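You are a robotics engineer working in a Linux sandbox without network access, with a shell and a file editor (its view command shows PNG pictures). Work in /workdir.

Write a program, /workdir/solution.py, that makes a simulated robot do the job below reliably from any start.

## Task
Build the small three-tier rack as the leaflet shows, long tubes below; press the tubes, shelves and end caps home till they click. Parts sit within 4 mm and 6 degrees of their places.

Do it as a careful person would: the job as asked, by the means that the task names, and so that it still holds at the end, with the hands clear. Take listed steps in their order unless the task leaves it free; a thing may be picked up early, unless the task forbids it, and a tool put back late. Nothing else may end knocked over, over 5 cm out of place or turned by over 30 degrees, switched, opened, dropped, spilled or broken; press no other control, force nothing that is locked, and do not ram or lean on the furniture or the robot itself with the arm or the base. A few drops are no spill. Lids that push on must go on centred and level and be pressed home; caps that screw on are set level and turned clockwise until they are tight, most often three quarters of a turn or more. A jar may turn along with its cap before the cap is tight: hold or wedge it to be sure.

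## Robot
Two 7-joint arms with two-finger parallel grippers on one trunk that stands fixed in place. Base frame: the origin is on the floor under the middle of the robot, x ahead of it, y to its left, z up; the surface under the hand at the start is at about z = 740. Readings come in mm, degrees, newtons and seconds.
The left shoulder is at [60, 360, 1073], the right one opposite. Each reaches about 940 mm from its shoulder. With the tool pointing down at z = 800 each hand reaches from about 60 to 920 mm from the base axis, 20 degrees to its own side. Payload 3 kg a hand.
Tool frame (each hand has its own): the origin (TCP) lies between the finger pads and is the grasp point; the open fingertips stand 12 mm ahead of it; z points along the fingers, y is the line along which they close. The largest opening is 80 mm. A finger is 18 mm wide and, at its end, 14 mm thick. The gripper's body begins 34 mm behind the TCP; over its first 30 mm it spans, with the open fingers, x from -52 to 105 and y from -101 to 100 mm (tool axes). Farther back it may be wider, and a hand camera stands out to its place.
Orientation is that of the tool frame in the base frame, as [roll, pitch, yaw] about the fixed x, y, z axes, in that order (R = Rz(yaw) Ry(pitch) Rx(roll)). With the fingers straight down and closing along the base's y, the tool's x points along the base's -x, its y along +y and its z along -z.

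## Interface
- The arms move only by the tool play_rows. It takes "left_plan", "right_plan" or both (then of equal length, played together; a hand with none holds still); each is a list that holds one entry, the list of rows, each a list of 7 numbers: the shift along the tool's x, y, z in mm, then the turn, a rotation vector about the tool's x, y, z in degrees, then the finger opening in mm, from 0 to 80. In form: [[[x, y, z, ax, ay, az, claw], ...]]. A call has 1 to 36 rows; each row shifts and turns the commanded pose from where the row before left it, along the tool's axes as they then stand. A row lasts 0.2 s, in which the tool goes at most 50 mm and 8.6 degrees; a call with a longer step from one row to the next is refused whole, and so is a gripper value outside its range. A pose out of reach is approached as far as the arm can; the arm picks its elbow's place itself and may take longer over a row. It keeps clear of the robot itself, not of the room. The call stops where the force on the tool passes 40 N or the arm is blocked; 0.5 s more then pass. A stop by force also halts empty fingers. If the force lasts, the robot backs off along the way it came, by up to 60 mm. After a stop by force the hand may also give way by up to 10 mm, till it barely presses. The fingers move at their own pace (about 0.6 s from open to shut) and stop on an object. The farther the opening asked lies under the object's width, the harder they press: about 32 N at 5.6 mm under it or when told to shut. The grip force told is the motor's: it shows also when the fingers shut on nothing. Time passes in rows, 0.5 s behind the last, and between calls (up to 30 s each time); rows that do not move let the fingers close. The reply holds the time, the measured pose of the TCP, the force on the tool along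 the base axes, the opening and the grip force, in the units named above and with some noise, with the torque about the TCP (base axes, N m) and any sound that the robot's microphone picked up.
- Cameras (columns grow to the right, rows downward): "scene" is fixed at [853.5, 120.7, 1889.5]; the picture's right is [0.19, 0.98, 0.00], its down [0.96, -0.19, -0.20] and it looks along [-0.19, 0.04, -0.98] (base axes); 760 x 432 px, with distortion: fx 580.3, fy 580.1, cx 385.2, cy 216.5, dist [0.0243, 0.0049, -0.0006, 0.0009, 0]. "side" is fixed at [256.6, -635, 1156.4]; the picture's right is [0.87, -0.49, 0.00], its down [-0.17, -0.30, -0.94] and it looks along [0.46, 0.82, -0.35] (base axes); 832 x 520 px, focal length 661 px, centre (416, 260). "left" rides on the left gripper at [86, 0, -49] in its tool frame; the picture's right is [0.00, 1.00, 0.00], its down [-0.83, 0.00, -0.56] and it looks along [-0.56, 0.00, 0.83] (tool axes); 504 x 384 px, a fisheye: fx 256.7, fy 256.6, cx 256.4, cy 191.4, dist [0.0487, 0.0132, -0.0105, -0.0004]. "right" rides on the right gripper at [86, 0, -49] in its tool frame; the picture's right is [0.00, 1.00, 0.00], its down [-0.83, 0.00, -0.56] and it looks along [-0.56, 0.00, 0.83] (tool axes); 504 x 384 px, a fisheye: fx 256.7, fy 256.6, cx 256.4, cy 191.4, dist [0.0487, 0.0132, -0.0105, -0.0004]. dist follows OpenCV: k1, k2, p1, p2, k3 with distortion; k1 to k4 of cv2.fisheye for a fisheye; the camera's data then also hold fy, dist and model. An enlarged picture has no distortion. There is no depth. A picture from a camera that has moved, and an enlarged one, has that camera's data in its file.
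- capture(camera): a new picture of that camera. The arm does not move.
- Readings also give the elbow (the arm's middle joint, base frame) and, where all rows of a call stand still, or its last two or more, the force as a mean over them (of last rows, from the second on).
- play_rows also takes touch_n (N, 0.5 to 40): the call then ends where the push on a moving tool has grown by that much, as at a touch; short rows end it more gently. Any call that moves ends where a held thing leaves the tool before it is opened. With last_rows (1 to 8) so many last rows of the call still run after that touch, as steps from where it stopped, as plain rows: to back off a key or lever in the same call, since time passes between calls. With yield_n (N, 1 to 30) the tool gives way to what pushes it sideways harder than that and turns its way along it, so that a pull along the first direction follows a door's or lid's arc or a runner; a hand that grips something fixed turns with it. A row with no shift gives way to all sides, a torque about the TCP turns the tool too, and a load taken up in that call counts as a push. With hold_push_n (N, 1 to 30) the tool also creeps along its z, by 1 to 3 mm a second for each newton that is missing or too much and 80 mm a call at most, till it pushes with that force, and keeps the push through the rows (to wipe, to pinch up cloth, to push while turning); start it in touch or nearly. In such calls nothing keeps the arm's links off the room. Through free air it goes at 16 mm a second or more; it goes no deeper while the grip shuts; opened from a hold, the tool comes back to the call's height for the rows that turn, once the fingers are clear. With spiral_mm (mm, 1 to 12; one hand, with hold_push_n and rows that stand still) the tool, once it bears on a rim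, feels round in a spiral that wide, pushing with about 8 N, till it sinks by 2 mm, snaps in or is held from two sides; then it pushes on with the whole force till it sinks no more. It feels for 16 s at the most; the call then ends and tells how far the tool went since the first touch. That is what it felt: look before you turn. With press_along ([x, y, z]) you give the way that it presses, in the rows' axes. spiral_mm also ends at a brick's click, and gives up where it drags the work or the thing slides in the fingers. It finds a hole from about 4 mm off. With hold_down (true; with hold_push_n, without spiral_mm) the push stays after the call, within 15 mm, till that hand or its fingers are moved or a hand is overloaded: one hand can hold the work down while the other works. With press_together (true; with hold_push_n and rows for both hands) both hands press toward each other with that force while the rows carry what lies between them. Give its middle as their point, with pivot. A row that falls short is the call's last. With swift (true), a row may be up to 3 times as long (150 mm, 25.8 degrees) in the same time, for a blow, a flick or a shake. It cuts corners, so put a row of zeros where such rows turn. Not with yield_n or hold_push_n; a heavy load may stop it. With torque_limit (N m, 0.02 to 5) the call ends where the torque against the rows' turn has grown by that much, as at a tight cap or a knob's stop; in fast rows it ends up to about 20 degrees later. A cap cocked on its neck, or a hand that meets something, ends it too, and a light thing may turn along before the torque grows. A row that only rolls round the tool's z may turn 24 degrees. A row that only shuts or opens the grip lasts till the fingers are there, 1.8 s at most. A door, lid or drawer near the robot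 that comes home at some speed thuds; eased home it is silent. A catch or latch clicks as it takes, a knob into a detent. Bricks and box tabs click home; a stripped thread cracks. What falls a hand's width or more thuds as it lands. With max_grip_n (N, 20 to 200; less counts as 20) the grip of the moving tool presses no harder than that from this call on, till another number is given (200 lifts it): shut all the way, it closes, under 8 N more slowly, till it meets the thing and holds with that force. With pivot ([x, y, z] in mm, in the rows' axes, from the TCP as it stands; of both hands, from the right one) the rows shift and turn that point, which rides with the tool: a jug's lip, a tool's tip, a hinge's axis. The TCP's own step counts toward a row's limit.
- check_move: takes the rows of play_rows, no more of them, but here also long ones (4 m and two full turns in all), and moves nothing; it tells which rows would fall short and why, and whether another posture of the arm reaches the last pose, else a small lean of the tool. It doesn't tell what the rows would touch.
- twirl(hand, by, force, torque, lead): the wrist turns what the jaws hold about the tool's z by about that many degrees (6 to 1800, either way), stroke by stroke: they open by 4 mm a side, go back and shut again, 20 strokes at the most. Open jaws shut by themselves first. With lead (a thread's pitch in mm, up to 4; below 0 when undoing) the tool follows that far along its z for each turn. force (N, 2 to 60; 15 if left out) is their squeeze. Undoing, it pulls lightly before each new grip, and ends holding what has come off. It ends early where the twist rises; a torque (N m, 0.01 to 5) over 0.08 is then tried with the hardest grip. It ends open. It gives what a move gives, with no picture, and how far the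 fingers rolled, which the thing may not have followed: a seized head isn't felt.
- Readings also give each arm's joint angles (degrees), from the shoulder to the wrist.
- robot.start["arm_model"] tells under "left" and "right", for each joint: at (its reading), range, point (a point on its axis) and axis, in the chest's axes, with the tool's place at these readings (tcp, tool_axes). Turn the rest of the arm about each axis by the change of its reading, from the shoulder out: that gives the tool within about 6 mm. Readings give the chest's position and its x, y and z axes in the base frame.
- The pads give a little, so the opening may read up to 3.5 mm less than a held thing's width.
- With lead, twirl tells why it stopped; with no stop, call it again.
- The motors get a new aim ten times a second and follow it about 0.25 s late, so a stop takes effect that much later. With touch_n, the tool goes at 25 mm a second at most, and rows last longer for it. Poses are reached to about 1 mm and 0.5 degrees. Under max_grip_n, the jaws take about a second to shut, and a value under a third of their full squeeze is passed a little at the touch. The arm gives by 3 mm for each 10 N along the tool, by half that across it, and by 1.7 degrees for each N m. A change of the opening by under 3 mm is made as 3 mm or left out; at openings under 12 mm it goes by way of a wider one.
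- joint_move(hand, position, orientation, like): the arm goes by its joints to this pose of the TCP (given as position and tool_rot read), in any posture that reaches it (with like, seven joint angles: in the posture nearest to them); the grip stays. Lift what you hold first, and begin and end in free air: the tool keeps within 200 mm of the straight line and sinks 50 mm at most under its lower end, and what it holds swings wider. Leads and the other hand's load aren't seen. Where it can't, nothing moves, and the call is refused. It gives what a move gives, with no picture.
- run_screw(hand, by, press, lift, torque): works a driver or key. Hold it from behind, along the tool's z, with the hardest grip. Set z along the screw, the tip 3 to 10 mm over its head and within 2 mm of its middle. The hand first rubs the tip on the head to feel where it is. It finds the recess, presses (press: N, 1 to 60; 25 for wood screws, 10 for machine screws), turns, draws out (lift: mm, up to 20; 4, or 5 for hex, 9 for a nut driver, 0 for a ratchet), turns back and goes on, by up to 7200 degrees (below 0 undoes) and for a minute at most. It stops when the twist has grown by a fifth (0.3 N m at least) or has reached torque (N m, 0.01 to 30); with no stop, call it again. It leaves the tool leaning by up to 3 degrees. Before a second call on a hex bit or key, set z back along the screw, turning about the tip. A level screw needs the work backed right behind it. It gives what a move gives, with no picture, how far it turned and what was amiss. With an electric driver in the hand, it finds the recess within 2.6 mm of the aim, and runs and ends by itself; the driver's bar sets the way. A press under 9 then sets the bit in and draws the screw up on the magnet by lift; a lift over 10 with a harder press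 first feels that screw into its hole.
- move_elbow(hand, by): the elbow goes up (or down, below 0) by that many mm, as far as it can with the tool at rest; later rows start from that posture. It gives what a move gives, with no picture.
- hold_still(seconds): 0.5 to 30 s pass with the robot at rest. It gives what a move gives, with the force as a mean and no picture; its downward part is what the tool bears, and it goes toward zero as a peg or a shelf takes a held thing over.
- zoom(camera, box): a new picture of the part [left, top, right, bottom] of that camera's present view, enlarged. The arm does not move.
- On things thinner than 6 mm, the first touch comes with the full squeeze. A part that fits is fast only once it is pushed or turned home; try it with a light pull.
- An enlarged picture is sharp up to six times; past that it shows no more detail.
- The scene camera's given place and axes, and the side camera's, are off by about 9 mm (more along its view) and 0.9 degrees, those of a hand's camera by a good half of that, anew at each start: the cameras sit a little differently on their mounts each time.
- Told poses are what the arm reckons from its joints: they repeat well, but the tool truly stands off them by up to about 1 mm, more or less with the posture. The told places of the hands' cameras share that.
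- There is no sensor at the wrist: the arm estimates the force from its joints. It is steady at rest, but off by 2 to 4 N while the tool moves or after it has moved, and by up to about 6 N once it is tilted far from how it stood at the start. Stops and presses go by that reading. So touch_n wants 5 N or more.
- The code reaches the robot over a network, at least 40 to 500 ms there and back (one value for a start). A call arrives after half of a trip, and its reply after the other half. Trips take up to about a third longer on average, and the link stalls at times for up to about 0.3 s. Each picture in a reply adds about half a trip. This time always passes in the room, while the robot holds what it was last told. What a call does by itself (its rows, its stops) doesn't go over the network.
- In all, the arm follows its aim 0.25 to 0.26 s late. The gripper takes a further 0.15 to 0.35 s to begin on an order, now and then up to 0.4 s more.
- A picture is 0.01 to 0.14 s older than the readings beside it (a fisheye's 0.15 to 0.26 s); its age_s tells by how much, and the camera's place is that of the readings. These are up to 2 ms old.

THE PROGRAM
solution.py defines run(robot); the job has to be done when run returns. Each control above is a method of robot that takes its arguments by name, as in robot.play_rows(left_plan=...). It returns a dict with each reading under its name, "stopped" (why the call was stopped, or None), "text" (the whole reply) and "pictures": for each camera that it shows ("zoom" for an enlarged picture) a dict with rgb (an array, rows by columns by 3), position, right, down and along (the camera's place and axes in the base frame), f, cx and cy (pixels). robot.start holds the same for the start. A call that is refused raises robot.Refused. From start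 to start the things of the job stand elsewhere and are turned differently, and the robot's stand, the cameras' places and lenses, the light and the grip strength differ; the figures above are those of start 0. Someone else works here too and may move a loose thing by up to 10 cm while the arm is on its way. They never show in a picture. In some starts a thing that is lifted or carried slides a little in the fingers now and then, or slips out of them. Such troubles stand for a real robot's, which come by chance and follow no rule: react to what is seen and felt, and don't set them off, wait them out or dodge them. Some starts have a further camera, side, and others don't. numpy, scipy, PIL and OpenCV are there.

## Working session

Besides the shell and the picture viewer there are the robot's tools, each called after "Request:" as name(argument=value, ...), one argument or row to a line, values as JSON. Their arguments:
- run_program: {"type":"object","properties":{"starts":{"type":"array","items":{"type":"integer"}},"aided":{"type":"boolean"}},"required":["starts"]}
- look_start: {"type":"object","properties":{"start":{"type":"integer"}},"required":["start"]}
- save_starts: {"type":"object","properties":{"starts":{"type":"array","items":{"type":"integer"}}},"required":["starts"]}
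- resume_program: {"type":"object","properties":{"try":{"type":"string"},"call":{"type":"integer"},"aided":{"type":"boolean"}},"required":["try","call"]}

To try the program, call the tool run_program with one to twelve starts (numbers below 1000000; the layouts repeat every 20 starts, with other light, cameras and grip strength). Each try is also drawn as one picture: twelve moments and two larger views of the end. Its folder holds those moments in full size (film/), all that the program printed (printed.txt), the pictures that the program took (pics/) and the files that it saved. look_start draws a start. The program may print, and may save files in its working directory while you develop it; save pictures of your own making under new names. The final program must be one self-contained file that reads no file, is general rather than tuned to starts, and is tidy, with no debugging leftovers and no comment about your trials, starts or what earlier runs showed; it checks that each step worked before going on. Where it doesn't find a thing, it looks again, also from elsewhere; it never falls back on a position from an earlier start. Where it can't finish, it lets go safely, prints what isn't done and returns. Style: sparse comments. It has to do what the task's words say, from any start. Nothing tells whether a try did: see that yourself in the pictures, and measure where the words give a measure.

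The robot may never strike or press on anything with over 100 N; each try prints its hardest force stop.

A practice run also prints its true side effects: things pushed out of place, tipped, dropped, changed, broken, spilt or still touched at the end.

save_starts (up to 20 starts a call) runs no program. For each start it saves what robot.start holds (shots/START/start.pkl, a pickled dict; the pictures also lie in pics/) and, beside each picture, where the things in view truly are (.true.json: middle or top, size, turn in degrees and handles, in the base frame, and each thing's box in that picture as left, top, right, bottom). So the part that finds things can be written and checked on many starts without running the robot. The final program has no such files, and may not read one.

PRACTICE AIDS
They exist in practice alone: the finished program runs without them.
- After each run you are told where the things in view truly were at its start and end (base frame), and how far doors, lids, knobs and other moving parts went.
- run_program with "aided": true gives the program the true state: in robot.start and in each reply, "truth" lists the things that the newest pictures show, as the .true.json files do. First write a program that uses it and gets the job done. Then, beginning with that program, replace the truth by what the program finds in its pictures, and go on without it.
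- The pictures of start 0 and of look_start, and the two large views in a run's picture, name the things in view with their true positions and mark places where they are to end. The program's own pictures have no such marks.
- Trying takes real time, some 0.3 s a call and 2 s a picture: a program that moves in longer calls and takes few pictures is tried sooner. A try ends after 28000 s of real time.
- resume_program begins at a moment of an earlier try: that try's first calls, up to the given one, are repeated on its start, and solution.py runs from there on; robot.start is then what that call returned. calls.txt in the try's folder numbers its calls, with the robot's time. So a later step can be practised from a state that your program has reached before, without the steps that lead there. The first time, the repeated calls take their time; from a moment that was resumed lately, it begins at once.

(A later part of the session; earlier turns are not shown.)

Request:
run_program(
  starts=[154,155,156,157,158,159],
  aided=true,
)

```text
start 154: the program ran to its end; ended at 1314 s after 724 calls; force stops 0; side effects: none; picture: runs/046_start154/film.png
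truly, at the start (base frame, mm): black rack shelf middle [690.0, 272.0, 759.0], turned 87.0 degrees; stiff side panel middle [428.0, 31.0, 766.0], turned -31.0 degrees; stiff side panel middle [583.0, -6.0, 766.0], turned -153.0 degrees; stiff side panel middle [479.0, -139.0, 766.0], turned 86.0 degrees; stiff side panel middle [499.0, -219.0, 766.0], turned -118.0 degrees; long rack tube middle [750.0, 45.0, 807.0], turned -93.0 degrees; long rack tube middle [748.0, -3.0, 807.0], turned -93.0 degrees; long rack tube middle [746.0, -51.0, 807.0], turned -93.0 degrees; long rack tube middle [744.0, -99.0, 807.0], turned -93.0 degrees; blue rack shelf middle [652.0, 539.0, 759.0], turned -72.0 degrees; short rack tube middle [702.0, 47.0, 790.0], turned -93.0 degrees; short rack tube middle [700.0, -1.0, 790.0], turned -93.0 degrees; short rack tube middle [698.0, -49.0, 790.0], turned -93.0 degrees; short rack tube middle [696.0, -97.0, 790.0], turned -93.0 degrees; red rack shelf middle [453.0, 509.0, 759.0], turned -96.0 degrees; end cap middle [362.0, 300.0, 750.0], turned 141.0 degrees
truly, at the end (base frame, mm): black rack shelf middle [544.0, -34.0, 759.0], turned 90.0 degrees; stiff side panel middle [401.0, 3.0, 766.0], turned 0.0 degrees; stiff side panel middle [508.0, 325.0, 766.0], turned -90.0 degrees; stiff side panel middle [777.0, -249.0, 766.0], turned 90.0 degrees; stiff side panel middle [526.0, -249.0, 766.0], turned -90.0 degrees; long rack tube middle [595.0, -139.0, 827.0], turned -120.0 degrees; long rack tube middle [422.0, -49.0, 745.0], turned 156.0 degrees; long rack tube middle [492.0, 71.0, 827.0], turned -92.0 degrees; long rack tube middle [596.0, 71.0, 827.0], turned -101.0 degrees; blue rack shelf middle [652.0, 539.0, 759.0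], turned -72.0 degrees; short rack tube middle [702.0, 48.0, 790.0], turned -93.0 degrees; short rack tube middle [699.0, 0.0, 790.0], turned -92.0 degrees; short rack tube middle [697.0, -48.0, 790.0], turned -92.0 degrees; short rack tube middle [695.0, -96.0, 790.0], turned -92.0 degrees; red rack shelf middle [453.0, 509.0, 759.0], turned -96.0 degrees; end cap middle [394.0, 236.0, 750.0], turned 144.0 degrees
Trouble: the end cap isn't where it was
Trouble: the long tube left the fingers
Not found yet: long tube
Not found yet: long tube
Not found yet: long tube
Trouble: no long tube that can be placed
Trouble: no long tube that can be placed
Trouble: no long tube that can be placed
Trouble: no long tube that can be placed
Trouble: no long tube that can be placed
Not found yet: long tube
Not found yet: long tube
Not found yet: long tube
Trouble: no long tube that can be placed
Stopped: too many troubles. Not fitted: long tube, side panel, side panel, blue shelf, short tube, short tube, short tube, short tube, side panel, side panel, red shelf, end cap, end cap, end cap, end cap

start 155: the program ran to its end; ended at 2713 s after 1141 calls; force stops 0; side effects: none; picture: runs/046_start155/film.png
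truly, at the start (base frame, mm): black rack shelf middle [526.0, 177.0, 759.0], turned 100.0 degrees; stiff side panel middle [329.0, -155.0, 766.0], turned -180.0 degrees; stiff side panel middle [407.0, -20.0, 766.0], turned 126.0 degrees; stiff side panel middle [448.0, -144.0, 766.0], turned 114.0 degrees; stiff side panel middle [511.0, -23.0, 766.0], turned -6.0 degrees; long rack tube middle [709.0, -143.0, 807.0], turned -111.0 degrees; long rack tube middle [692.0, -188.0, 807.0], turned -111.0 degrees; long rack tube middle [675.0, -233.0, 807.0], turned -111.0 degrees; long rack tube middle [658.0, -278.0, 807.0], turned -111.0 degrees; blue rack shelf middle [724.0, 464.0, 759.0], turned 89.0 degrees; short rack tube middle [665.0, -126.0, 790.0], turned -111.0 degrees; short rack tube middle [647.0, -171.0, 790.0], turned -111.0 degrees; short rack tube middle [630.0, -216.0, 790.0], turned -111.0 degrees; short rack tube middle [613.0, -260.0, 790.0], turned -111.0 degrees; red rack shelf middle [428.0, 462.0, 759.0], turned -92.0 degrees; end cap middle [394.0, 270.0, 750.0], turned -19.0 degrees
truly, at the end (base frame, mm): black rack shelf middle [507.0, 13.0, 759.0], turned 74.0 degrees; stiff side panel middle [478.0, -87.0, 804.0], turned 74.0 degrees; stiff side panel middle [453.0, -286.0, 766.0], turned 90.0 degrees; stiff side panel middle [532.0, 29.0, 769.0], turned 164.0 degrees; stiff side panel middle [537.0, 114.0, 804.0], turned 74.0 degrees; long rack tube middle [587.0, 100.0, 827.0], turned -106.0 degrees; long rack tube middle [487.0, 129.0, 827.0], turned -147.0 degrees; long rack tube middle [528.0, -102.0, 827.0], turned -106.0 degrees; long rack tube middle [428.0, -73.0, 827.0], turned -86.0 degrees; blue rack shelf middle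 [507.0, 13.0, 894.0], turned 74.0 degrees; short rack tube middle [665.0, -126.0, 790.0], turned -111.0 degrees; short rack tube middle [647.0, -171.0, 790.0], turned -111.0 degrees; short rack tube middle [469.0, -30.0, 904.0], turned 159.0 degrees; short rack tube middle [613.0, -260.0, 790.0], turned -111.0 degrees; red rack shelf middle [428.0, 462.0, 759.0], turned -92.0 degrees; end cap middle [394.0, 270.0, 750.0], turned -19.0 degrees
Trouble: the black shelf isn't where it was
Trouble: the long tube left the fingers
Trouble: the side panel left the fingers
Not found yet: side panel
Not found yet: side panel
Not found yet: side panel
Trouble: the short tube left the fingers
Not found yet: short tube, side panel
Not found yet: short tube, side panel
Not found yet: short tube, side panel
Trouble: the fingers missed the short tube
Not found yet: short tube, side panel
Not found yet: short tube, side panel
Not found yet: short tube, side panel
Trouble: the fingers missed the short tube
Not found yet: short tube, side panel
Not found yet: short tube, side panel
Not found yet: short tube, side panel
Trouble: the fingers missed the short tube
Not found yet: short tube, side panel
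Not found yet: short tube, side panel
Not found yet: short tube, side panel
Trouble: the fingers missed the short tube
Stopped: too many troubles. Not fitted: short tube, short tube, short tube, short tube, side panel, side panel, red shelf, end cap, end cap, end cap, end cap

start 156: the program ran to its end; ended at 1239 s after 604 calls; force stops 0; side effects: none; picture: runs/046_start156/film.png
truly, at the start (base frame, mm): black rack shelf middle [666.0, 102.0, 759.0], turned -90.0 degrees; stiff side panel middle [513.0, -69.0, 766.0], turned 122.0 degrees; stiff side panel middle [814.0, -278.0, 766.0], turned 177.0 degrees; stiff side panel middle [510.0, -328.0, 766.0], turned -73.0 degrees; stiff side panel middle [530.0, 70.0, 766.0], turned -120.0 degrees; long rack tube middle [668.0, -133.0, 807.0], turned -89.0 degrees; long rack tube middle [668.0, -181.0, 807.0], turned -89.0 degrees; long rack tube middle [669.0, -229.0, 807.0], turned -89.0 degrees; long rack tube middle [669.0, -277.0, 807.0], turned -89.0 degrees; blue rack shelf middle [634.0, 424.0, 759.0], turned -85.0 degrees; short rack tube middle [620.0, -134.0, 790.0], turned -89.0 degrees; short rack tube middle [620.0, -182.0, 790.0], turned -89.0 degrees; short rack tube middle [621.0, -230.0, 790.0], turned -89.0 degrees; short rack tube middle [621.0, -278.0, 790.0], turned -89.0 degrees; red rack shelf middle [462.0, 429.0, 759.0], turned -98.0 degrees; end cap middle [477.0, 221.0, 750.0], turned 141.0 degrees
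truly, at the end (base frame, mm): black rack shelf middle [490.0, -2.0, 759.0], turned -136.0 degrees; stiff side panel middle [565.0, 72.0, 804.0], turned 44.0 degrees; stiff side panel middle [511.0, -4.0, 773.0], turned -94.0 degrees; stiff side panel middle [510.0, -328.0, 766.0], turned -73.0 degrees; stiff side panel middle [415.0, -75.0, 804.0], turned -136.0 degrees; long rack tube middle [602.0, 34.0, 827.0], turned -97.0 degrees; long rack tube middle [530.0, 109.0, 827.0], turned -67.0 degrees; long rack tube middle [451.0, -112.0, 827.0], turned -74.0 degrees; long rack tube middle [379.0, -38.0, 827.0], turned -87.0 degrees; blue rack shelf middle [490.0, -2.0, 894.0], turned -136.0 degrees; short rack tube middle [602.0, 34.0, 944.0], turned -108.0 degrees; short rack tube middle [529.0, 109.0, 944.0], turned -94.0 degrees; short rack tube middle [452.0, -112.0, 944.0], turned -108.0 degrees; short rack tube middle [379.0, -38.0, 944.0], turned -27.0 degrees; red rack shelf middle [462.0, 429.0, 759.0], turned -98.0 degrees; end cap middle [477.0, 221.0, 750.0], turned 141.0 degrees
Trouble: the long tube left the fingers
Trouble: the side panel left the fingers
Not found yet: side panel
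Not found yet: side panel
Not found yet: side panel
Trouble: the short tube left the fingers
Not found yet: side panel
Not found yet: side panel
Not found yet: side panel
The rack is built.

start 157: the program ran to its end; ended at 1030 s after 535 calls; force stops 0; side effects: none; picture: runs/046_start157/film.png
truly, at the start (base frame, mm): black rack shelf middle [723.0, 158.0, 759.0], turned 177.0 degrees; stiff side panel middle [653.0, 30.0, 766.0], turned -111.0 degrees; stiff side panel middle [605.0, -303.0, 766.0], turned -95.0 degrees; stiff side panel middle [535.0, -132.0, 766.0], turned -178.0 degrees; stiff side panel middle [477.0, -228.0, 766.0], turned 172.0 degrees; long rack tube middle [714.0, -84.0, 807.0], turned -79.0 degrees; long rack tube middle [724.0, -131.0, 807.0], turned -79.0 degrees; long rack tube middle [733.0, -178.0, 807.0], turned -79.0 degrees; long rack tube middle [743.0, -225.0, 807.0], turned -79.0 degrees; blue rack shelf middle [758.0, 501.0, 759.0], turned 14.0 degrees; short rack tube middle [667.0, -93.0, 790.0], turned -79.0 degrees; short rack tube middle [677.0, -140.0, 790.0], turned -79.0 degrees; short rack tube middle [686.0, -187.0, 790.0], turned -79.0 degrees; short rack tube middle [695.0, -234.0, 790.0], turned -79.0 degrees; red rack shelf middle [517.0, 443.0, 759.0], turned -75.0 degrees; end cap middle [652.0, 341.0, 750.0], turned -13.0 degrees
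truly, at the end (base frame, mm): black rack shelf middle [545.0, 53.0, 759.0], turned -150.0 degrees; stiff side panel middle [779.0, 380.0, 766.0], turned -75.0 degrees; stiff side panel middle [605.0, -303.0, 766.0], turned -95.0 degrees; stiff side panel middle [453.0, 1.0, 804.0], turned -150.0 degrees; stiff side panel middle [637.0, 105.0, 804.0], turned -150.0 degrees; long rack tube middle [611.0, 150.0, 827.0], turned -101.0 degrees; long rack tube middle [662.0, 60.0, 827.0], turned -81.0 degrees; long rack tube middle [428.0, 47.0, 827.0], turned -91.0 degrees; long rack tube middle [479.0, -44.0, 827.0], turned 50.0 degrees; blue rack shelf middle [545.0, 53.0, 894.0], turned 30.0 degrees; short rack tube middle [610.0, 150.0, 944.0], turned -20.0 degrees; short rack tube middle [662.0, 60.0, 944.0], turned -81.0 degrees; short rack tube middle [428.0, 46.0, 944.0], turned -101.0 degrees; short rack tube middle [479.0, -44.0, 944.0], turned -119.0 degrees; red rack shelf middle [517.0, 443.0, 759.0], turned -75.0 degrees; end cap middle [652.0, 341.0, 750.0], turned -13.0 degrees
Trouble: something is under the end cap
Trouble: the long tube left the fingers
Trouble: the side panel left the fingers
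Trouble: the short tube left the fingers
The rack is built.

start 158: the program ran to its end; ended at 940 s after 432 calls; force stops 0; side effects: none; picture: runs/046_start158/film.png
truly, at the start (base frame, mm): black rack shelf middle [689.0, 132.0, 759.0], turned -91.0 degrees; stiff side panel middle [593.0, -170.0, 766.0], turned 6.0 degrees; stiff side panel middle [566.0, -76.0, 766.0], turned 95.0 degrees; stiff side panel middle [460.0, -129.0, 766.0], turned -5.0 degrees; stiff side panel middle [532.0, -268.0, 766.0], turned -13.0 degrees; long rack tube middle [782.0, -88.0, 807.0], turned -70.0 degrees; long rack tube middle [798.0, -134.0, 807.0], turned -70.0 degrees; long rack tube middle [814.0, -179.0, 807.0], turned -70.0 degrees; long rack tube middle [831.0, -224.0, 807.0], turned -70.0 degrees; blue rack shelf middle [791.0, 414.0, 759.0], turned -111.0 degrees; short rack tube middle [737.0, -105.0, 790.0], turned -70.0 degrees; short rack tube middle [753.0, -150.0, 790.0], turned -70.0 degrees; short rack tube middle [769.0, -195.0, 790.0], turned -70.0 degrees; short rack tube middle [786.0, -240.0, 790.0], turned -70.0 degrees; red rack shelf middle [591.0, 430.0, 759.0], turned -87.0 degrees; end cap middle [492.0, 280.0, 750.0], turned 13.0 degrees
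truly, at the end (base frame, mm): black rack shelf middle [543.0, -1.0, 759.0], turned -90.0 degrees; stiff side panel middle [542.0, -106.0, 804.0], turned -90.0 degrees; stiff side panel middle [705.0, 523.0, 766.0], turned 165.0 degrees; stiff side panel middle [652.0, -305.0, 766.0], turned -90.0 degrees; stiff side panel middle [544.0, 105.0, 804.0], turned -90.0 degrees; long rack tube middle [596.0, 104.0, 827.0], turned -101.0 degrees; long rack tube middle [492.0, 105.0, 827.0], turned -40.0 degrees; long rack tube middle [595.0, -106.0, 827.0], turned -30.0 degrees; long rack tube middle [491.0, -105.0, 827.0], turned -50.0 degrees; blue rack shelf middle [543.0, -1.0, 894.0], turned -90.0 degrees; short rack tube middle [491.0, -105.0, 944.0], turned -61.0 degrees; short rack tube middle [595.0, -106.0, 944.0], turned -9.0 degrees; short rack tube middle [492.0, 105.0, 944.0], turned 11.0 degrees; short rack tube middle [596.0, 104.0, 944.0], turned -61.0 degrees; red rack shelf middle [591.0, 430.0, 759.0], turned -87.0 degrees; end cap middle [492.0, 280.0, 750.0], turned 13.0 degrees
Trouble: the long tube left the fingers
Trouble: the short tube left the fingers
The rack is built.

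start 159: the program ran to its end; ended at 1993 s after 1072 calls; force stops 0; side effects: none; picture: runs/046_start159/film.png
truly, at the start (base frame, mm): black rack shelf middle [716.0, 186.0, 759.0], turned -6.0 degrees; stiff side panel middle [584.0, -64.0, 766.0], turned 61.0 degrees; stiff side panel middle [709.0, 53.0, 766.0], turned 77.0 degrees; stiff side panel middle [544.0, -148.0, 766.0], turned -111.0 degrees; stiff side panel middle [628.0, -274.0, 766.0], turned 83.0 degrees; long rack tube middle [830.0, -92.0, 807.0], turned -101.0 degrees; long rack tube middle [821.0, -139.0, 807.0], turned -101.0 degrees; long rack tube middle [812.0, -186.0, 807.0], turned -101.0 degrees; long rack tube middle [803.0, -233.0, 807.0], turned -101.0 degrees; blue rack shelf middle [786.0, 463.0, 759.0], turned 103.0 degrees; short rack tube middle [783.0, -83.0, 790.0], turned -101.0 degrees; short rack tube middle [774.0, -130.0, 790.0], turned -101.0 degrees; short rack tube middle [765.0, -177.0, 790.0], turned -101.0 degrees; short rack tube middle [756.0, -224.0, 790.0], turned -101.0 degrees; red rack shelf middle [613.0, 437.0, 759.0], turned -85.0 degrees; end cap middle [525.0, 230.0, 750.0], turned 10.0 degrees
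truly, at the end (base frame, mm): black rack shelf middle [586.0, -37.0, 759.0], turned 76.0 degrees; stiff side panel middle [611.0, 65.0, 804.0], turned 76.0 degrees; stiff side panel middle [490.0, 361.0, 766.0], turned -180.0 degrees; stiff side panel middle [526.0, -322.0, 766.0], turned -90.0 degrees; stiff side panel middle [561.0, -139.0, 804.0], turned 76.0 degrees; long rack tube middle [511.0, -126.0, 827.0], turned -96.0 degrees; long rack tube middle [612.0, -151.0, 827.0], turned -104.0 degrees; long rack tube middle [561.0, 78.0, 827.0], turned -84.0 degrees; long rack tube middle [662.0, 53.0, 827.0], turned -105.0 degrees; blue rack shelf middle [586.0, -37.0, 894.0], turned 76.0 degrees; short rack tube middle [783.0, -82.0, 790.0], turned -102.0 degrees; short rack tube middle [662.0, 53.0, 944.0], turned -111.0 degrees; short rack tube middle [114.0, -175.0, 51.0], turned -9.0 degrees; short rack tube middle [754.0, -223.0, 790.0], turned -101.0 degrees; red rack shelf middle [613.0, 437.0, 759.0], turned -85.0 degrees; end cap middle [525.0, 230.0, 750.0], turned 10.0 degrees
Trouble: the side panel left the fingers
Trouble: the fingers missed the side panel
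Trouble: the long tube left the fingers
Trouble: the short tube left the fingers
Not found yet: short tube
Not found yet: short tube
Not found yet: short tube
Trouble: the fingers missed the short tube
Not found yet: short tube
Not found yet: short tube
Not found yet: short tube
Trouble: the fingers missed the short tube
Not found yet: short tube
Not found yet: short tube
Not found yet: short tube
Trouble: the fingers missed the short tube
Not found yet: short tube
Not found yet: short tube
Not found yet: short tube
Trouble: the fingers missed the short tube
Stopped: too many troubles. Not fitted: short tube, short tube, short tube, side panel, side panel, red shelf, end cap, end cap, end cap, end cap
```

```bash
cd /workdir; wc -l src/*.py; ls dev; cat dev/build.py
```

```text
   275 src/a_geom.py
   255 src/b_view.py
   293 src/c_map.py
   156 src/d_arm.py
   536 src/e_plan.py
   562 src/f_job.py
   159 src/z_dev.py
  2236 total
base.py
build.py
c1.py
c2.py
c3.py
c4.py
c5.py
cache
chk.py
e1.py
e10.py
e11.py
e12.py
e2.py
e3.py
e4.py
e5.py
e6.py
e7.py
e8.py
e9.py
ev.sh
final_039.py
g1.py
g2.py
g3.py
lay.py
lg.sh
lib.py
m114.py
m_right.py
mc_moved.py
mock.py
mont.py
off.py
ortho.py
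s_cal.py
s_caps.py
s_slips.py
s_yaw.py
src_042
src_044
st15.py
sub.py
t_blue.py
t_cal.py
t_cal2.py
t_cap.py
t_down.py
t_first.py
t_large.py
t_lie.py
t_lying.py
t_meet.py
t_mem.py
t_pol.py
t_pol2.py
t_rack.py
t_rack2.py
t_small.py
t_tube.py
t_tube2.py
t_tube3.py
t_upright.py
tile.py
vis.py
x1.py
import sys,re,glob
mode=sys.argv[1] if len(sys.argv)>1 else 'dev'
s=''.join(open(f).read() for f in sorted(glob.glob('/workdir/src/[a-y]_*.py')))
if mode=='final':
    s=''.join(l for l in s.splitlines(True) if not l.strip().startswith('log(') and not l.rstrip().endswith('# dev'))
else:
    s+=open('/workdir/src/z_dev.py').read()+f"STOP={mode!r}\nSAVE={'save' in sys.argv}\n"+'(shifter if np.random.default_rng().random()<.35 else harness)()\n'*('both' in sys.argv)+'decker()\n'*('deck' in sys.argv)+'shifter()\n'*('shifts' in sys.argv)+'harness()\n'*('drops' in sys.argv)+'toppler()\n'*('topple' in sys.argv)+'righter()\n'*('right' in sys.argv)
open('/workdir/solution.py','w').write(s); compile(s,'solution.py','exec'); print(len(s.splitlines()),'lines')
```

```bash
cd /workdir; python3 dev/build.py final; sed -n 1,560p solution.py
```

```text
2038 lines
"""Builds the three-tier rack with both arms, guided by the hand cameras.

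Lengths are in mm, angles in degrees. Poses are 4x4 matrices; a part's origin is the middle of its foot.
"""
from collections import Counter
from dataclasses import dataclass, replace
from itertools import chain, product

import cv2
import numpy as np
from numpy.linalg import inv, norm
from scipy.optimize import least_squares, linear_sum_assignment
from scipy.spatial import KDTree
from scipy.spatial.transform import Rotation


class Trouble(Exception):
    """A step went wrong; it may work after a fresh look."""


class Slipped(Trouble):
    """The load left the fingers."""


# ---------------------------------------------------------------- geometry

def rot(vector):
    return Rotation.from_rotvec(vector, degrees=True).as_matrix()


def rotvec(R):
    return Rotation.from_matrix(R).as_rotvec(degrees=True)


def frame(position=(0, 0, 0), R=np.eye(3)):
    T = np.eye(4)
    T[:3, :3], T[:3, 3] = R, position
    return T


def flat(x, y, z, yaw=0.0):
    c, s = np.cos(np.radians(yaw)), np.sin(np.radians(yaw))
    return np.array([[c, -s, 0, x], [s, c, 0, y], [0, 0, 1, z], [0, 0, 0, 1]])


def raised(T, dz):
    return flat(0, 0, dz) @ T


def twist(six):
    return frame(six[:3], rot(six[3:]))


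def untwist(T):
    return np.r_[T[:3, 3], rotvec(T[:3, :3])]


def apply(T, points):
    return np.asarray(points, float) @ T[:3, :3].T + T[:3, 3]


def apply_each(poses, points):
    return np.asarray(points, float) @ poses[:, :3, :3].transpose(0, 2, 1) + poses[:, None, :3, 3]


def unit(v):
    return v / np.maximum(norm(v, axis=-1, keepdims=True), 1e-9)


def wrap(angle, period=360):
    return (angle + period / 2) % period - period / 2


def yaw_of(T):
    return np.degrees(np.arctan2(-T[..., 0, 1], T[..., 1, 1]))


def lean_of(T):
    return np.degrees(np.arccos(np.clip(T[2, 2], -1, 1)))


def down(position, yaw=0.0, tilt=0.0):
    """Tool pose with the fingers down. At yaw 0 the camera is on the robot's side; tilt lowers the camera."""
    c, s = np.cos(np.radians(tilt)), np.sin(np.radians(tilt))
    return flat(*position, yaw) @ frame(R=[[-c, 0, s], [0, 1, 0], [-s, 0, -c]])


class Round:
    """A cylinder or cone along z. Rims 0 and 1 are its foot and its top."""

    def __init__(self, height, radius, top_radius=None, rims=(0, 1), bore=None):
        self.height, self.r0, self.r1 = height, radius, top_radius or radius
        self.rings = [((0, self.r0), (height, self.r1))[k] for k in rims] + ([(height, bore)] if bore else [])

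    def edges(self, eye, step):
        points, tangents = [np.zeros((0, 3))], [np.zeros((0, 3))]
        for z, r in self.rings:
            a = np.linspace(0, 2 * np.pi, int(3 * np.pi * r / step) + 6, endpoint=False)
            points.append(np.c_[r * np.cos(a), r * np.sin(a), a * 0 + z])
            tangents.append(np.c_[-np.sin(a), np.cos(a), a * 0])
        grazing = (self.r0 + (self.r1 - self.r0) * eye[2] / self.height) / max(norm(eye[:2]), 1e-6)
        if abs(grazing) < 1:
            n = int(self.height / step) + 1
            for a in np.arctan2(eye[1], eye[0]) + np.arccos(grazing) * np.array([-1, 1]):
                out = np.array([np.cos(a), np.sin(a), 0])
                side = (self.r1 - self.r0) * out + [0, 0, self.height]
                points.append(self.r0 * out + (np.arange(n)[:, None] + 0.5) / n * side)
                tangents.append(np.tile(unit(side), (n, 1)))
        return np.vstack(points), np.vstack(tangents)

    def hides(self, points, eye, grow):
        ray = eye - points
        dz = np.where(abs(ray[:, 2]) < 1e-9, 1e-9, ray[:, 2])
        a, b = (-grow - points[:, 2]) / dz, (self.height + grow - points[:, 2]) / dz
        lo, hi = np.maximum(np.minimum(a, b), 0), np.minimum(np.maximum(a, b), 1)
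        nearest = -(points[:, :2] * ray[:, :2]).sum(1) / np.maximum((ray[:, :2] ** 2).sum(1), 1e-9)
        hit = np.zeros(len(points), bool)
        for t in (lo, hi, np.clip(nearest, lo, hi)):
            q = points + t[:, None] * ray
            hit |= np.hypot(q[:, 0], q[:, 1]) < self.r0 + (self.r1 - self.r0) * q[:, 2] / self.height + grow
        return hit & (lo < hi)


class Box:
    """A box; only its edges along the given axes are looked for in pictures."""

    def __init__(self, lo, hi, axes=(0, 1, 2)):
        self.lo, self.hi, self.axes = np.minimum(lo, hi) * 1.0, np.maximum(lo, hi) * 1.0, axes

    def corners(self):
        return np.array(list(product(*zip(self.lo, self.hi))))

    def edges(self, eye, step):
        points, tangents = [np.zeros((0, 3))], [np.zeros((0, 3))]
        for k, a, b in product(self.axes, (self.lo, self.hi), (self.lo, self.hi)):
            n = int((self.hi[k] - self.lo[k]) / step / 2) + 1
            line = np.zeros((n, 3))
            line[:, k] = self.lo[k] + (np.arange(n) + 0.5) / n * (self.hi[k] - self.lo[k])
            line[:, k - 1], line[:, k - 2] = a[k - 1], b[k - 2]
            points.append(line)
            tangents.append(np.tile(np.eye(3)[k], (n, 1)))
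        return np.vstack(points), np.vstack(tangents)

    def hides(self, points, eye, grow):
        ray = np.where(abs(eye - points) < 1e-9, 1e-9, eye - points)
        a, b = (self.lo - grow - points) / ray, (self.hi + grow - points) / ray
        return np.maximum(np.minimum(a, b).max(1), 0) < np.minimum(np.maximum(a, b).min(1), 1)

    def distance(self, points):
        beyond = np.maximum(self.lo - points, points - self.hi)
        return norm(np.maximum(beyond, 0), axis=-1) + np.minimum(beyond.max(-1), 0)

    def surface(self, step=14):
        axes = [np.linspace(a, b, int(np.ceil((b - a) / step)) + 1) for a, b in zip(self.lo, self.hi)]
        points = np.stack(np.meshgrid(*axes), -1).reshape(-1, 3)
        return points[self.distance(points) > -1e-6]


def placed(model, T):
    """A model is a list of (solid, pose)."""
    return [(solid, T @ pose) for solid, pose in model]


def hidden(model, points, eye, grow):
    hit = np.zeros(len(points), bool)
    for solid, pose in model:
        back = inv(pose)
        hit |= solid.hides(apply(back, points), apply(back, eye), grow)
    return hit


# ---------------------------------------------------------------- the parts

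HERE, UP = np.eye(4), np.array([0.0, 0.0, 1.0])
TABLE = 740.0
SOCKETS = [(105 * i, 52 * j) for i in (-1, 1) for j in (-1, 1)]
SOCKET_HEIGHT, SOCKET_DEPTH, BAR_HEIGHT, CLOTH_HEIGHT, CAP_DEPTH = 38, 14, 31.5, 24, 5
HOLES = [(48 * i - 72, 24 * j) for j in (-1, 1) for i in range(4)]
HOLE_FLOOR = 5


@dataclass(eq=False)
class Kind:
    name: str
    model: list
    size: tuple
    dark: bool = False

    def __post_init__(self):
        x, y, self.height = self.size
        self.box = Box((-x / 2, -y / 2, 0), (x / 2, y / 2, self.height))
        self.surface = self.box.surface()


def shelf_kind(name):
    along_x = rot([0, 90, 0])
    model = [(Round(SOCKET_HEIGHT, 9, bore=6.5), flat(x, y, 0)) for x, y in SOCKETS]
    model += [(Box((-82.8, -52, CLOTH_HEIGHT - 1), (82.8, 52, CLOTH_HEIGHT), axes=(1,)), HERE)]
    for s in (-1, 1):
        model += [(Box((-4, -52, 7), (4, 52, BAR_HEIGHT), axes=()), flat(105 * s, 0, 0)),
                  (Round(210, 4, rims=()), frame((-105, 52 * s, 19), along_x)),
                  (Round(165.6, 4.8, rims=()), frame((-82.8, 52 * s, 19), along_x))]
    return Kind(name, model, (228, 122, SOCKET_HEIGHT))


def tube_kind(name, length):
    model = [(Round(length - 2, 5, rims=(0,)), flat(0, 0, 1)), (Round(1, 5, 4, rims=(1,)), flat(0, 0, length - 1))]
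    return Kind(name, model, (10, 10, length))


BLACK, BLUE, RED = (shelf_kind(colour + " shelf") for colour in ("black", "blue", "red"))
LONG, SHORT = tube_kind("long tube", 125), tube_kind("short tube", 90)
PANEL = Kind("side panel", [(Round(52, 9, bore=7), flat(0, 52 * s, 0)) for s in (-1, 1)]
             + [(Box((-1.5, -44, 0), (1.5, 44, 52), axes=(1,)), HERE)], (18, 122, 52), dark=True)
CAP = Kind("end cap", [(Round(15, 12), HERE), (Round(5, 12, 7.2, rims=(1,)), flat(0, 0, 15))], (24, 24, 20), dark=True)
BLOCK = Kind("tube block", [(Box((-100, -46, 0), (100, 46, 26)), HERE)], (200, 92, 26))
SHELVES, TUBES, ROUND, SMALL = (BLACK, BLUE, RED), (LONG, SHORT), (LONG, SHORT, CAP), (LONG, SHORT, CAP, PANEL)


def resting(kind, lean):
    """The pose of a part that rests over the origin with its top leaning toward x."""
    if not lean:
        return HERE
    T = frame(R=rot([0, lean, 0])) @ flat(0, 0, -kind.height / 2)
    return raised(T, -min(apply(pose, solid.edges(UP, 1)[0])[:, 2].min() for solid, pose in placed(kind.model, T)))


@dataclass(eq=False)
class Part:
    kind: Kind
    T: np.ndarray

    @property
    def middle(self):
        return apply(self.T, UP * self.kind.height / 2)

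    @property
    def xy(self):
        return self.middle[:2]

    @property
    def lean(self):
        return round(lean_of(self.T))

    @property
    def rolls(self):
        return self.kind in TUBES and self.lean > 0

    @property
    def stand(self):
        """The level pose under a part that rests."""
        return self.T @ inv(resting(self.kind, self.lean))

    @property
    def model(self):
        return placed(self.kind.model, self.T)

    @property
    def surface(self):
        return apply(self.T, self.kind.surface)

    def at_rest(self, floor):
        """The part as it is likely to stand or lie once let go; all but a cap look the same upside down."""
        axis = self.T[:3, 2] * (1 if self.kind is CAP or self.T[2, 2] > 0 else -1)
        if axis[2] > 0.7:
            return Part(self.kind, flat(*self.xy, floor, yaw_of(self.T)))
        return Part(self.kind, flat(*self.xy, floor, np.degrees(np.arctan2(axis[1], axis[0]))) @ resting(self.kind, 90))

    def near(self, other, distance):
        return self.kind is other.kind and norm(self.xy - other.xy) < distance


def models(parts):
    return [solid for part in parts for solid in part.model]


# ---------------------------------------------------------------- fitting models to pictures

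def finger_boxes(opening):
    half = opening / 2
    return [box for s in (-1, 1) for box in (Box((-10, s * half, -12), (10, s * (half + 15), 12)),
                                             Box((-12, s * (half + 2), -36), (12, s * (half + 28), -10)))]


def camera_pose(picture):
    axes = np.c_[picture["right"], picture["down"], picture["along"]]
    return frame(picture["position"], Rotation.from_matrix(axes).as_matrix())


def project(picture, camera, points):
    p = (np.asarray(points, float) - camera[:3, 3]) @ camera[:3, :3]
    if picture.get("model") == "fisheye":
        r = np.maximum(np.hypot(p[..., 0], p[..., 1]), 1e-9)
        angle = np.arctan2(r, p[..., 2])
        gain = angle * np.polyval([*picture["dist"][::-1], 1], np.minimum(angle, 1.35) ** 2) / r
    else:
        gain = 1 / np.maximum(p[..., 2], 1e-6)
    return np.stack([picture["cx"] + picture["f"] * p[..., 0] * gain,
                     picture["cy"] + picture.get("fy", picture["f"]) * p[..., 1] * gain], -1)


def remounted(camera, tool, error):
    """The camera pose with its mounting error (shift and turn in the tool's axes) taken in."""
    axes = tool[:3, :3]
    return frame(camera[:3, 3] + axes @ error[:3], rot(axes @ error[3:]) @ camera[:3, :3])


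def sample(image, uv):
    uv = uv.astype(np.float32)
    return cv2.remap(image, uv[..., 0], uv[..., 1], cv2.INTER_LINEAR, borderMode=cv2.BORDER_REPLICATE)


class View:
    """A picture from a hand camera. `error` is that hand's own array, so later calibration reaches old views."""

    def __init__(self, picture, tool, opening, error):
        self.picture, self.tool, self.error, self.hand = picture, tool, error, id(error)
        self.told = camera_pose(picture)
        self.image = cv2.GaussianBlur(picture["rgb"].astype(np.float32), (0, 0), 0.9)
        self.fingers = [(box, tool) for box in finger_boxes(opening)]

    @property
    def camera(self):
        return remounted(self.told, self.tool, self.error)

    @property
    def eye(self):
        return self.camera[:3, 3]

    def project(self, points):
        return project(self.picture, self.camera, points)

    def scale(self, points):
        """Pixels per mm."""
        return self.picture["f"] / norm(points - self.eye, axis=-1)

    def inside(self, uv):
        return ((uv > 3) & (uv < np.array(self.image.shape[1::-1]) - 4)).all(-1)

    def sees(self, points):
        """Whether the points lie in the picture, away from the gripper."""
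        ray = (points - self.eye) @ self.tool[:3, :3]
        return self.inside(self.project(points)) & (-ray[..., 0] < 1.19 * ray[..., 2])

    def outline(self, model, T, blockers=(), silhouette=False, across=(0, 0, 0)):
        """Visible edge points and their tangents in the model's frame, but for the edges that run along `across`.

        The tangents of a silhouette all run the same way round.
        """
        back, eye = inv(T), self.eye
        points, tangents = [], []
        for solid, pose in model:
            p, t = solid.edges(apply(inv(pose) @ back, eye), 2.0)
            points.append(apply(pose, p))
            tangents.append(t @ pose[:3, :3].T)
        points, tangents = np.vstack(points), np.vstack(tangents)
        keep = self.inside(self.project(apply(T, points))) & (abs(tangents @ across) < 0.9)
        points, tangents, own_eye = points[keep], tangents[keep], apply(back, eye)
        keep = ~hidden(model, points, own_eye, -0.12)
        keep &= ~hidden([*self.fingers, *blockers], apply(T, points), eye, 1.5)
        if silhouette:
            aside = unit(np.cross(points - own_eye, tangents))
            covered = [hidden(model, own_eye + 3 * (points + s * aside - own_eye), own_eye, 0) for s in (-1, 1)]
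            keep &= ~(covered[0] & covered[1])
            tangents[covered[0]] *= -1
        return points[keep], tangents[keep]

    def normals(self, points, tangents):
        uv = self.project(points)
        return uv, unit(self.project(points + 0.2 * tangents) - uv)[:, ::-1] * [1, -1]

    def edges_near(self, T, points, tangents, reach, dark=False):
        """For each model point the likeliest picture edge within `reach` pixels: place, normal and weight."""
        uv, normal = self.normals(apply(T, points), tangents @ T[:3, :3].T)
        offsets = np.arange(-reach - 1, reach + 1.01, 0.5)
        across = uv[:, None] + offsets[:, None] * normal[:, None]
        along = (normal[:, ::-1] * [1, -1])[:, None]
        profile = sum(sample(self.image, across + k * along) for k in (-1.2, 0, 1.2)) / 3
        change = profile[:, 2:] - profile[:, :-2]
        slope = norm(change, axis=2) * (change.sum(2) > 0 if dark else 1)
        a, b, c, offsets = slope[:, :-2], slope[:, 1:-1], slope[:, 2:], offsets[2:-2]
        merit = np.where((b >= a) & (b > c), b / (b + 8) * np.exp(-0.5 * (offsets / reach) ** 2), 0)
        best = np.arange(len(uv)), merit.argmax(1)
        a, b, c, found = a[best], b[best], c[best], merit[best] > 0
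        offset = found * (offsets[best[1]] + 0.25 * (a - c) / np.minimum(a - 2 * b + c, -1e-6))
        return uv + offset[:, None] * normal, normal, found * b ** 2 / (b ** 2 + 16)


def steps(span, step):
    return step * np.arange(-(span // step), span // step + 1)


def edge_scores(view, model, poses, shifts, step, **outline):
    """How well the outline lies on the picture's edges, blurred to suit the step, for each shift of each pose."""
    T, scores = poses[len(poses) // 2], np.zeros((len(shifts), len(poses)))
    points, tangents = view.outline(model, T, **outline)
    if len(points) < 8:
        return scores
    some = slice(None, None, len(points) // 200 + 1)
    points, tangents = points[some], tangents[some]
    image = cv2.GaussianBlur(view.image, (0, 0), max(0.4 * step * view.scale(apply(T, points)).mean(), 0.3))
    slopes = np.dstack([cv2.Sobel(image, -1, 1, 0), cv2.Sobel(image, -1, 0, 1)]) / 8
    for k, pose in enumerate(poses):
        normal = view.normals(apply(pose, points), tangents @ pose[:3, :3].T)[1].astype(np.float32)
        uv = view.project(apply(pose, points + shifts[:, None]))
        both = sample(slopes, uv)
        slope = norm(both[..., :3] * normal[:, :1] + both[..., 3:] * normal[:, 1:], axis=2) * view.inside(uv)
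        scores[:, k] = (slope / (slope + 5)).mean(1)
    return scores


def search(view, model, poses, shifts, step, count=1, **outline):
    """The few distinct shifted poses that score best."""
    scores, best = edge_scores(view, model, poses, shifts, step, **outline), []
    while scores.any() and len(best) < count:
        shift, k = np.unravel_index(scores.argmax(), scores.shape)
        best.append(poses[k] @ frame(shifts[shift]))
        scores[norm(shifts - shifts[shift], axis=1) < 3.1 * step] = 0
    return best or [poses[len(poses) // 2]]


def slide(view, model, T, span, step, turns=(0,), count=1, **outline):
    shifts = np.array(list(product(steps(span, step), steps(span, step), [0])))
    return search(view, model, [T @ flat(0, 0, 0, turn) for turn in turns], shifts, step, count, **outline)


def fit(views, model, prior, sigma, reaches=(6, 4, 3, 2, 2), start=None, **outline):
    """Refines a pose against picture edges. Returns it with the share of the outline that was matched."""
    x = np.zeros(6) if start is None else untwist(inv(prior) @ start)
    stiffness = np.array(sigma, float) ** -2
    for reach in reaches:
        T, matches, scales = prior @ twist(x), [], []
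        for view in views:
            points, tangents = view.outline(model, T, **outline)
            if len(points) >= 8:
                edges = view.edges_near(T, points, tangents, reach, dark=outline.get("silhouette"))
                matches.append((view.picture, view.camera, points, *edges))
                scales.append(view.scale(apply(T, points)))
        if not matches:
            return T, 0.0
        weights = np.concatenate([match[-1] for match in matches])

        def misses(x):
            T = prior @ twist(x)
            return np.concatenate([((project(picture, camera, apply(T, points)) - uv) * normal).sum(1)
                                   for picture, camera, points, uv, normal, _ in matches])

        miss = misses(x)
        J = np.array([(misses(x + 1e-3 * e) - miss) / 1e-3 for e in np.eye(6)]).T
        for _ in range(3):
            w = weights / (1 + (miss / max(reach / 4, 0.4)) ** 2) / 4
            x = x - np.linalg.solve(J.T @ (J * w[:, None]) + np.diag(stiffness), J.T @ (w * miss) + stiffness * x)
            miss = misses(x)
    return prior @ twist(x), float((weights * (abs(miss) < np.maximum(0.8, 0.3 * np.concatenate(scales)))).mean())


def likeliest(fits):
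    return max(fits, key=lambda found: found[1], default=(None, 0))


def level(T):
    return flat(*T[:3, 3], yaw_of(T))


def locate(views, model, T, span, turn=0.0, count=1, **outline):
    """Finds an upright thing near T."""
    step = max(span / 6, 1.0)
    sigma = (3, 3, 0.3, 0.02, 0.02, 2 if turn else 0.01)
    guesses = [T] + slide(views[0], model, T, span, step, steps(turn, step), count, **outline)
    T, quality = likeliest(fit(views, model, guess, sigma, **outline) for guess in guesses)
    return level(T), quality


def locate_part(views, part, span, turn, **outline):
    """Finds a part near its pose, resting as it does. Returns its pose and how well it is seen."""
    rest, stand = resting(part.kind, part.lean), part.stand
    turn *= part.kind not in ROUND or part.lean % 180 != 0
    T, quality = locate(views, placed(part.kind.model, rest), stand, span, turn, silhouette=part.kind.dark, **outline)
    return flat(*T[:2, 3], stand[2, 3], yaw_of(T)) @ rest, quality


def agreement(views, part, blockers):
    """How well the pictures show a part, each taken on its own."""
    return np.mean([fit([view], part.kind.model, part.T, (0.7, 0.7, 0.7, 0.02, 0.02, 0.5), (4, 3, 2),
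                        blockers=blockers, silhouette=part.kind.dark)[1] for view in views])


def solve_mounting(sightings, model, T, error):
    """Fits a camera's mounting error and the pose of a thing on the table that it saw from several sides."""
    spread = np.array([5, 5, 5, 0.5, 0.5, 0.5, 12, 12, 0.01, 0.05, 0.05, 3])
    T = raised(T, TABLE - T[2, 3])

    def misses(x):
        pose = T @ twist(x[6:])
        return np.concatenate(
            [((project(view.picture, remounted(view.told, view.tool, x[:6]), apply(pose, points)) - uv) * normal).sum(1)
             * np.sqrt(weight) for view, points, uv, normal, weight in sightings] + [3 * x / spread])

    x = least_squares(misses, np.r_[error, np.zeros(6)], loss="soft_l1").x
    return x[:6], level(T @ twist(x[6:]))


def tube_slides(view, kind, T, knocked):
    """How far a held tube may have slid down: its side is smooth, so the first sharp edge along it is near its top."""
    slides = np.arange(32, -12, -0.25)
    middle = apply(T, UP * (kind.height - slides[:, None]))
    uv = view.project(middle + steps(1.5, 0.5)[:, None, None] * view.tool[:3, 1])
    slope = norm(np.diff(sample(view.image, uv).mean(0), axis=0), axis=1) / norm(np.diff(uv[0], axis=0), axis=1)
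    first = slides[np.argmax(np.r_[slope, np.inf] > 10)]
    return np.arange(first - 6, first + 3, 0.7) if first > 6 or knocked else [0]


def find_held(view, kind, taken, knocked):
    """The pose of a part in the fingers, in the tool's frame. Since it was taken it may have slid down or swung."""
    tool, up, tube = view.tool, taken[:3, 2], kind in TUBES
    model = placed(kind.model, taken)
    slides = tube_slides(view, kind, tool @ taken, knocked) if tube else np.arange(-4, 22, 0.7)
    shifts = np.array([[x, y, 0] - dz * up for x in steps(0 if tube else 3, 1) for y in steps(1, 1) for dz in slides])
    swings = [steps(1.2, 0.4)] + [steps(12, 0.4) if tube else steps(20, 2)] * (knocked or not tube)
    guesses = [search(view, model, [tool @ frame(R=rot([0, a, 0])) for a in angles], shifts, 0.7, across=up * tube)[0]
               for angles in swings]
    found = []
    for guess in guesses + [tool] * int(min(slides) < 3):
        T, quality = fit([view], model, guess, (1.2, 0.7, 0.7 if tube else 2, 0.7, 2, 0.5), (5, 4, 3, 2, 2))
        quality = (quality + fit([view], model, T, [0.01] * 6, (2,), across=up * tube)[1]) / 2
        moved = untwist(inv(tool) @ T)
        doubt = 0.15 * ramp(norm(moved[:3]), 2, 6) + 0.03 * min(abs(moved[4]), 6)
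        found.append((quality - doubt * (0.3 if knocked and tube else 1), quality, T))
    _, quality, T = max(found, key=lambda f: f[0])
    return inv(tool) @ T @ taken, quality

# ---------------------------------------------------------------- finding things on the table

CELL = 3.0
ORIGIN = np.array([220.0, -520.0])
GRID = ORIGIN + CELL * np.stack(np.mgrid[:290, :460], -1)


def cells(xy):
    index = np.round((np.asarray(xy)[..., :2] - ORIGIN) / CELL).astype(int)
    return np.clip(index[..., 0], 0, GRID.shape[0] - 1), np.clip(index[..., 1], 0, GRID.shape[1] - 1)


def grid_at(z):
    return np.dstack([GRID, np.full(GRID.shape[:2], z)])


def footprint(parts, margin):
    mask = np.zeros(GRID.shape[:2], np.uint8)
    for part in parts:
        corners = (apply(part.T, part.kind.box.corners())[:, :2] - ORIGIN) / CELL
        cv2.fillConvexPoly(mask, cv2.convexHull(np.int32(corners[:, ::-1].round())), 1)
    return cv2.dilate(mask, disc(margin)) > 0


def distance_map(free):
    """Distance to the nearest cell that isn't free; negative inside such cells."""
    inside, outside = (cv2.distanceTransform(mask.astype(np.uint8), cv2.DIST_L2, 5) for mask in (free, ~free))
    return CELL * np.clip(inside - outside, -500, 500)
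```

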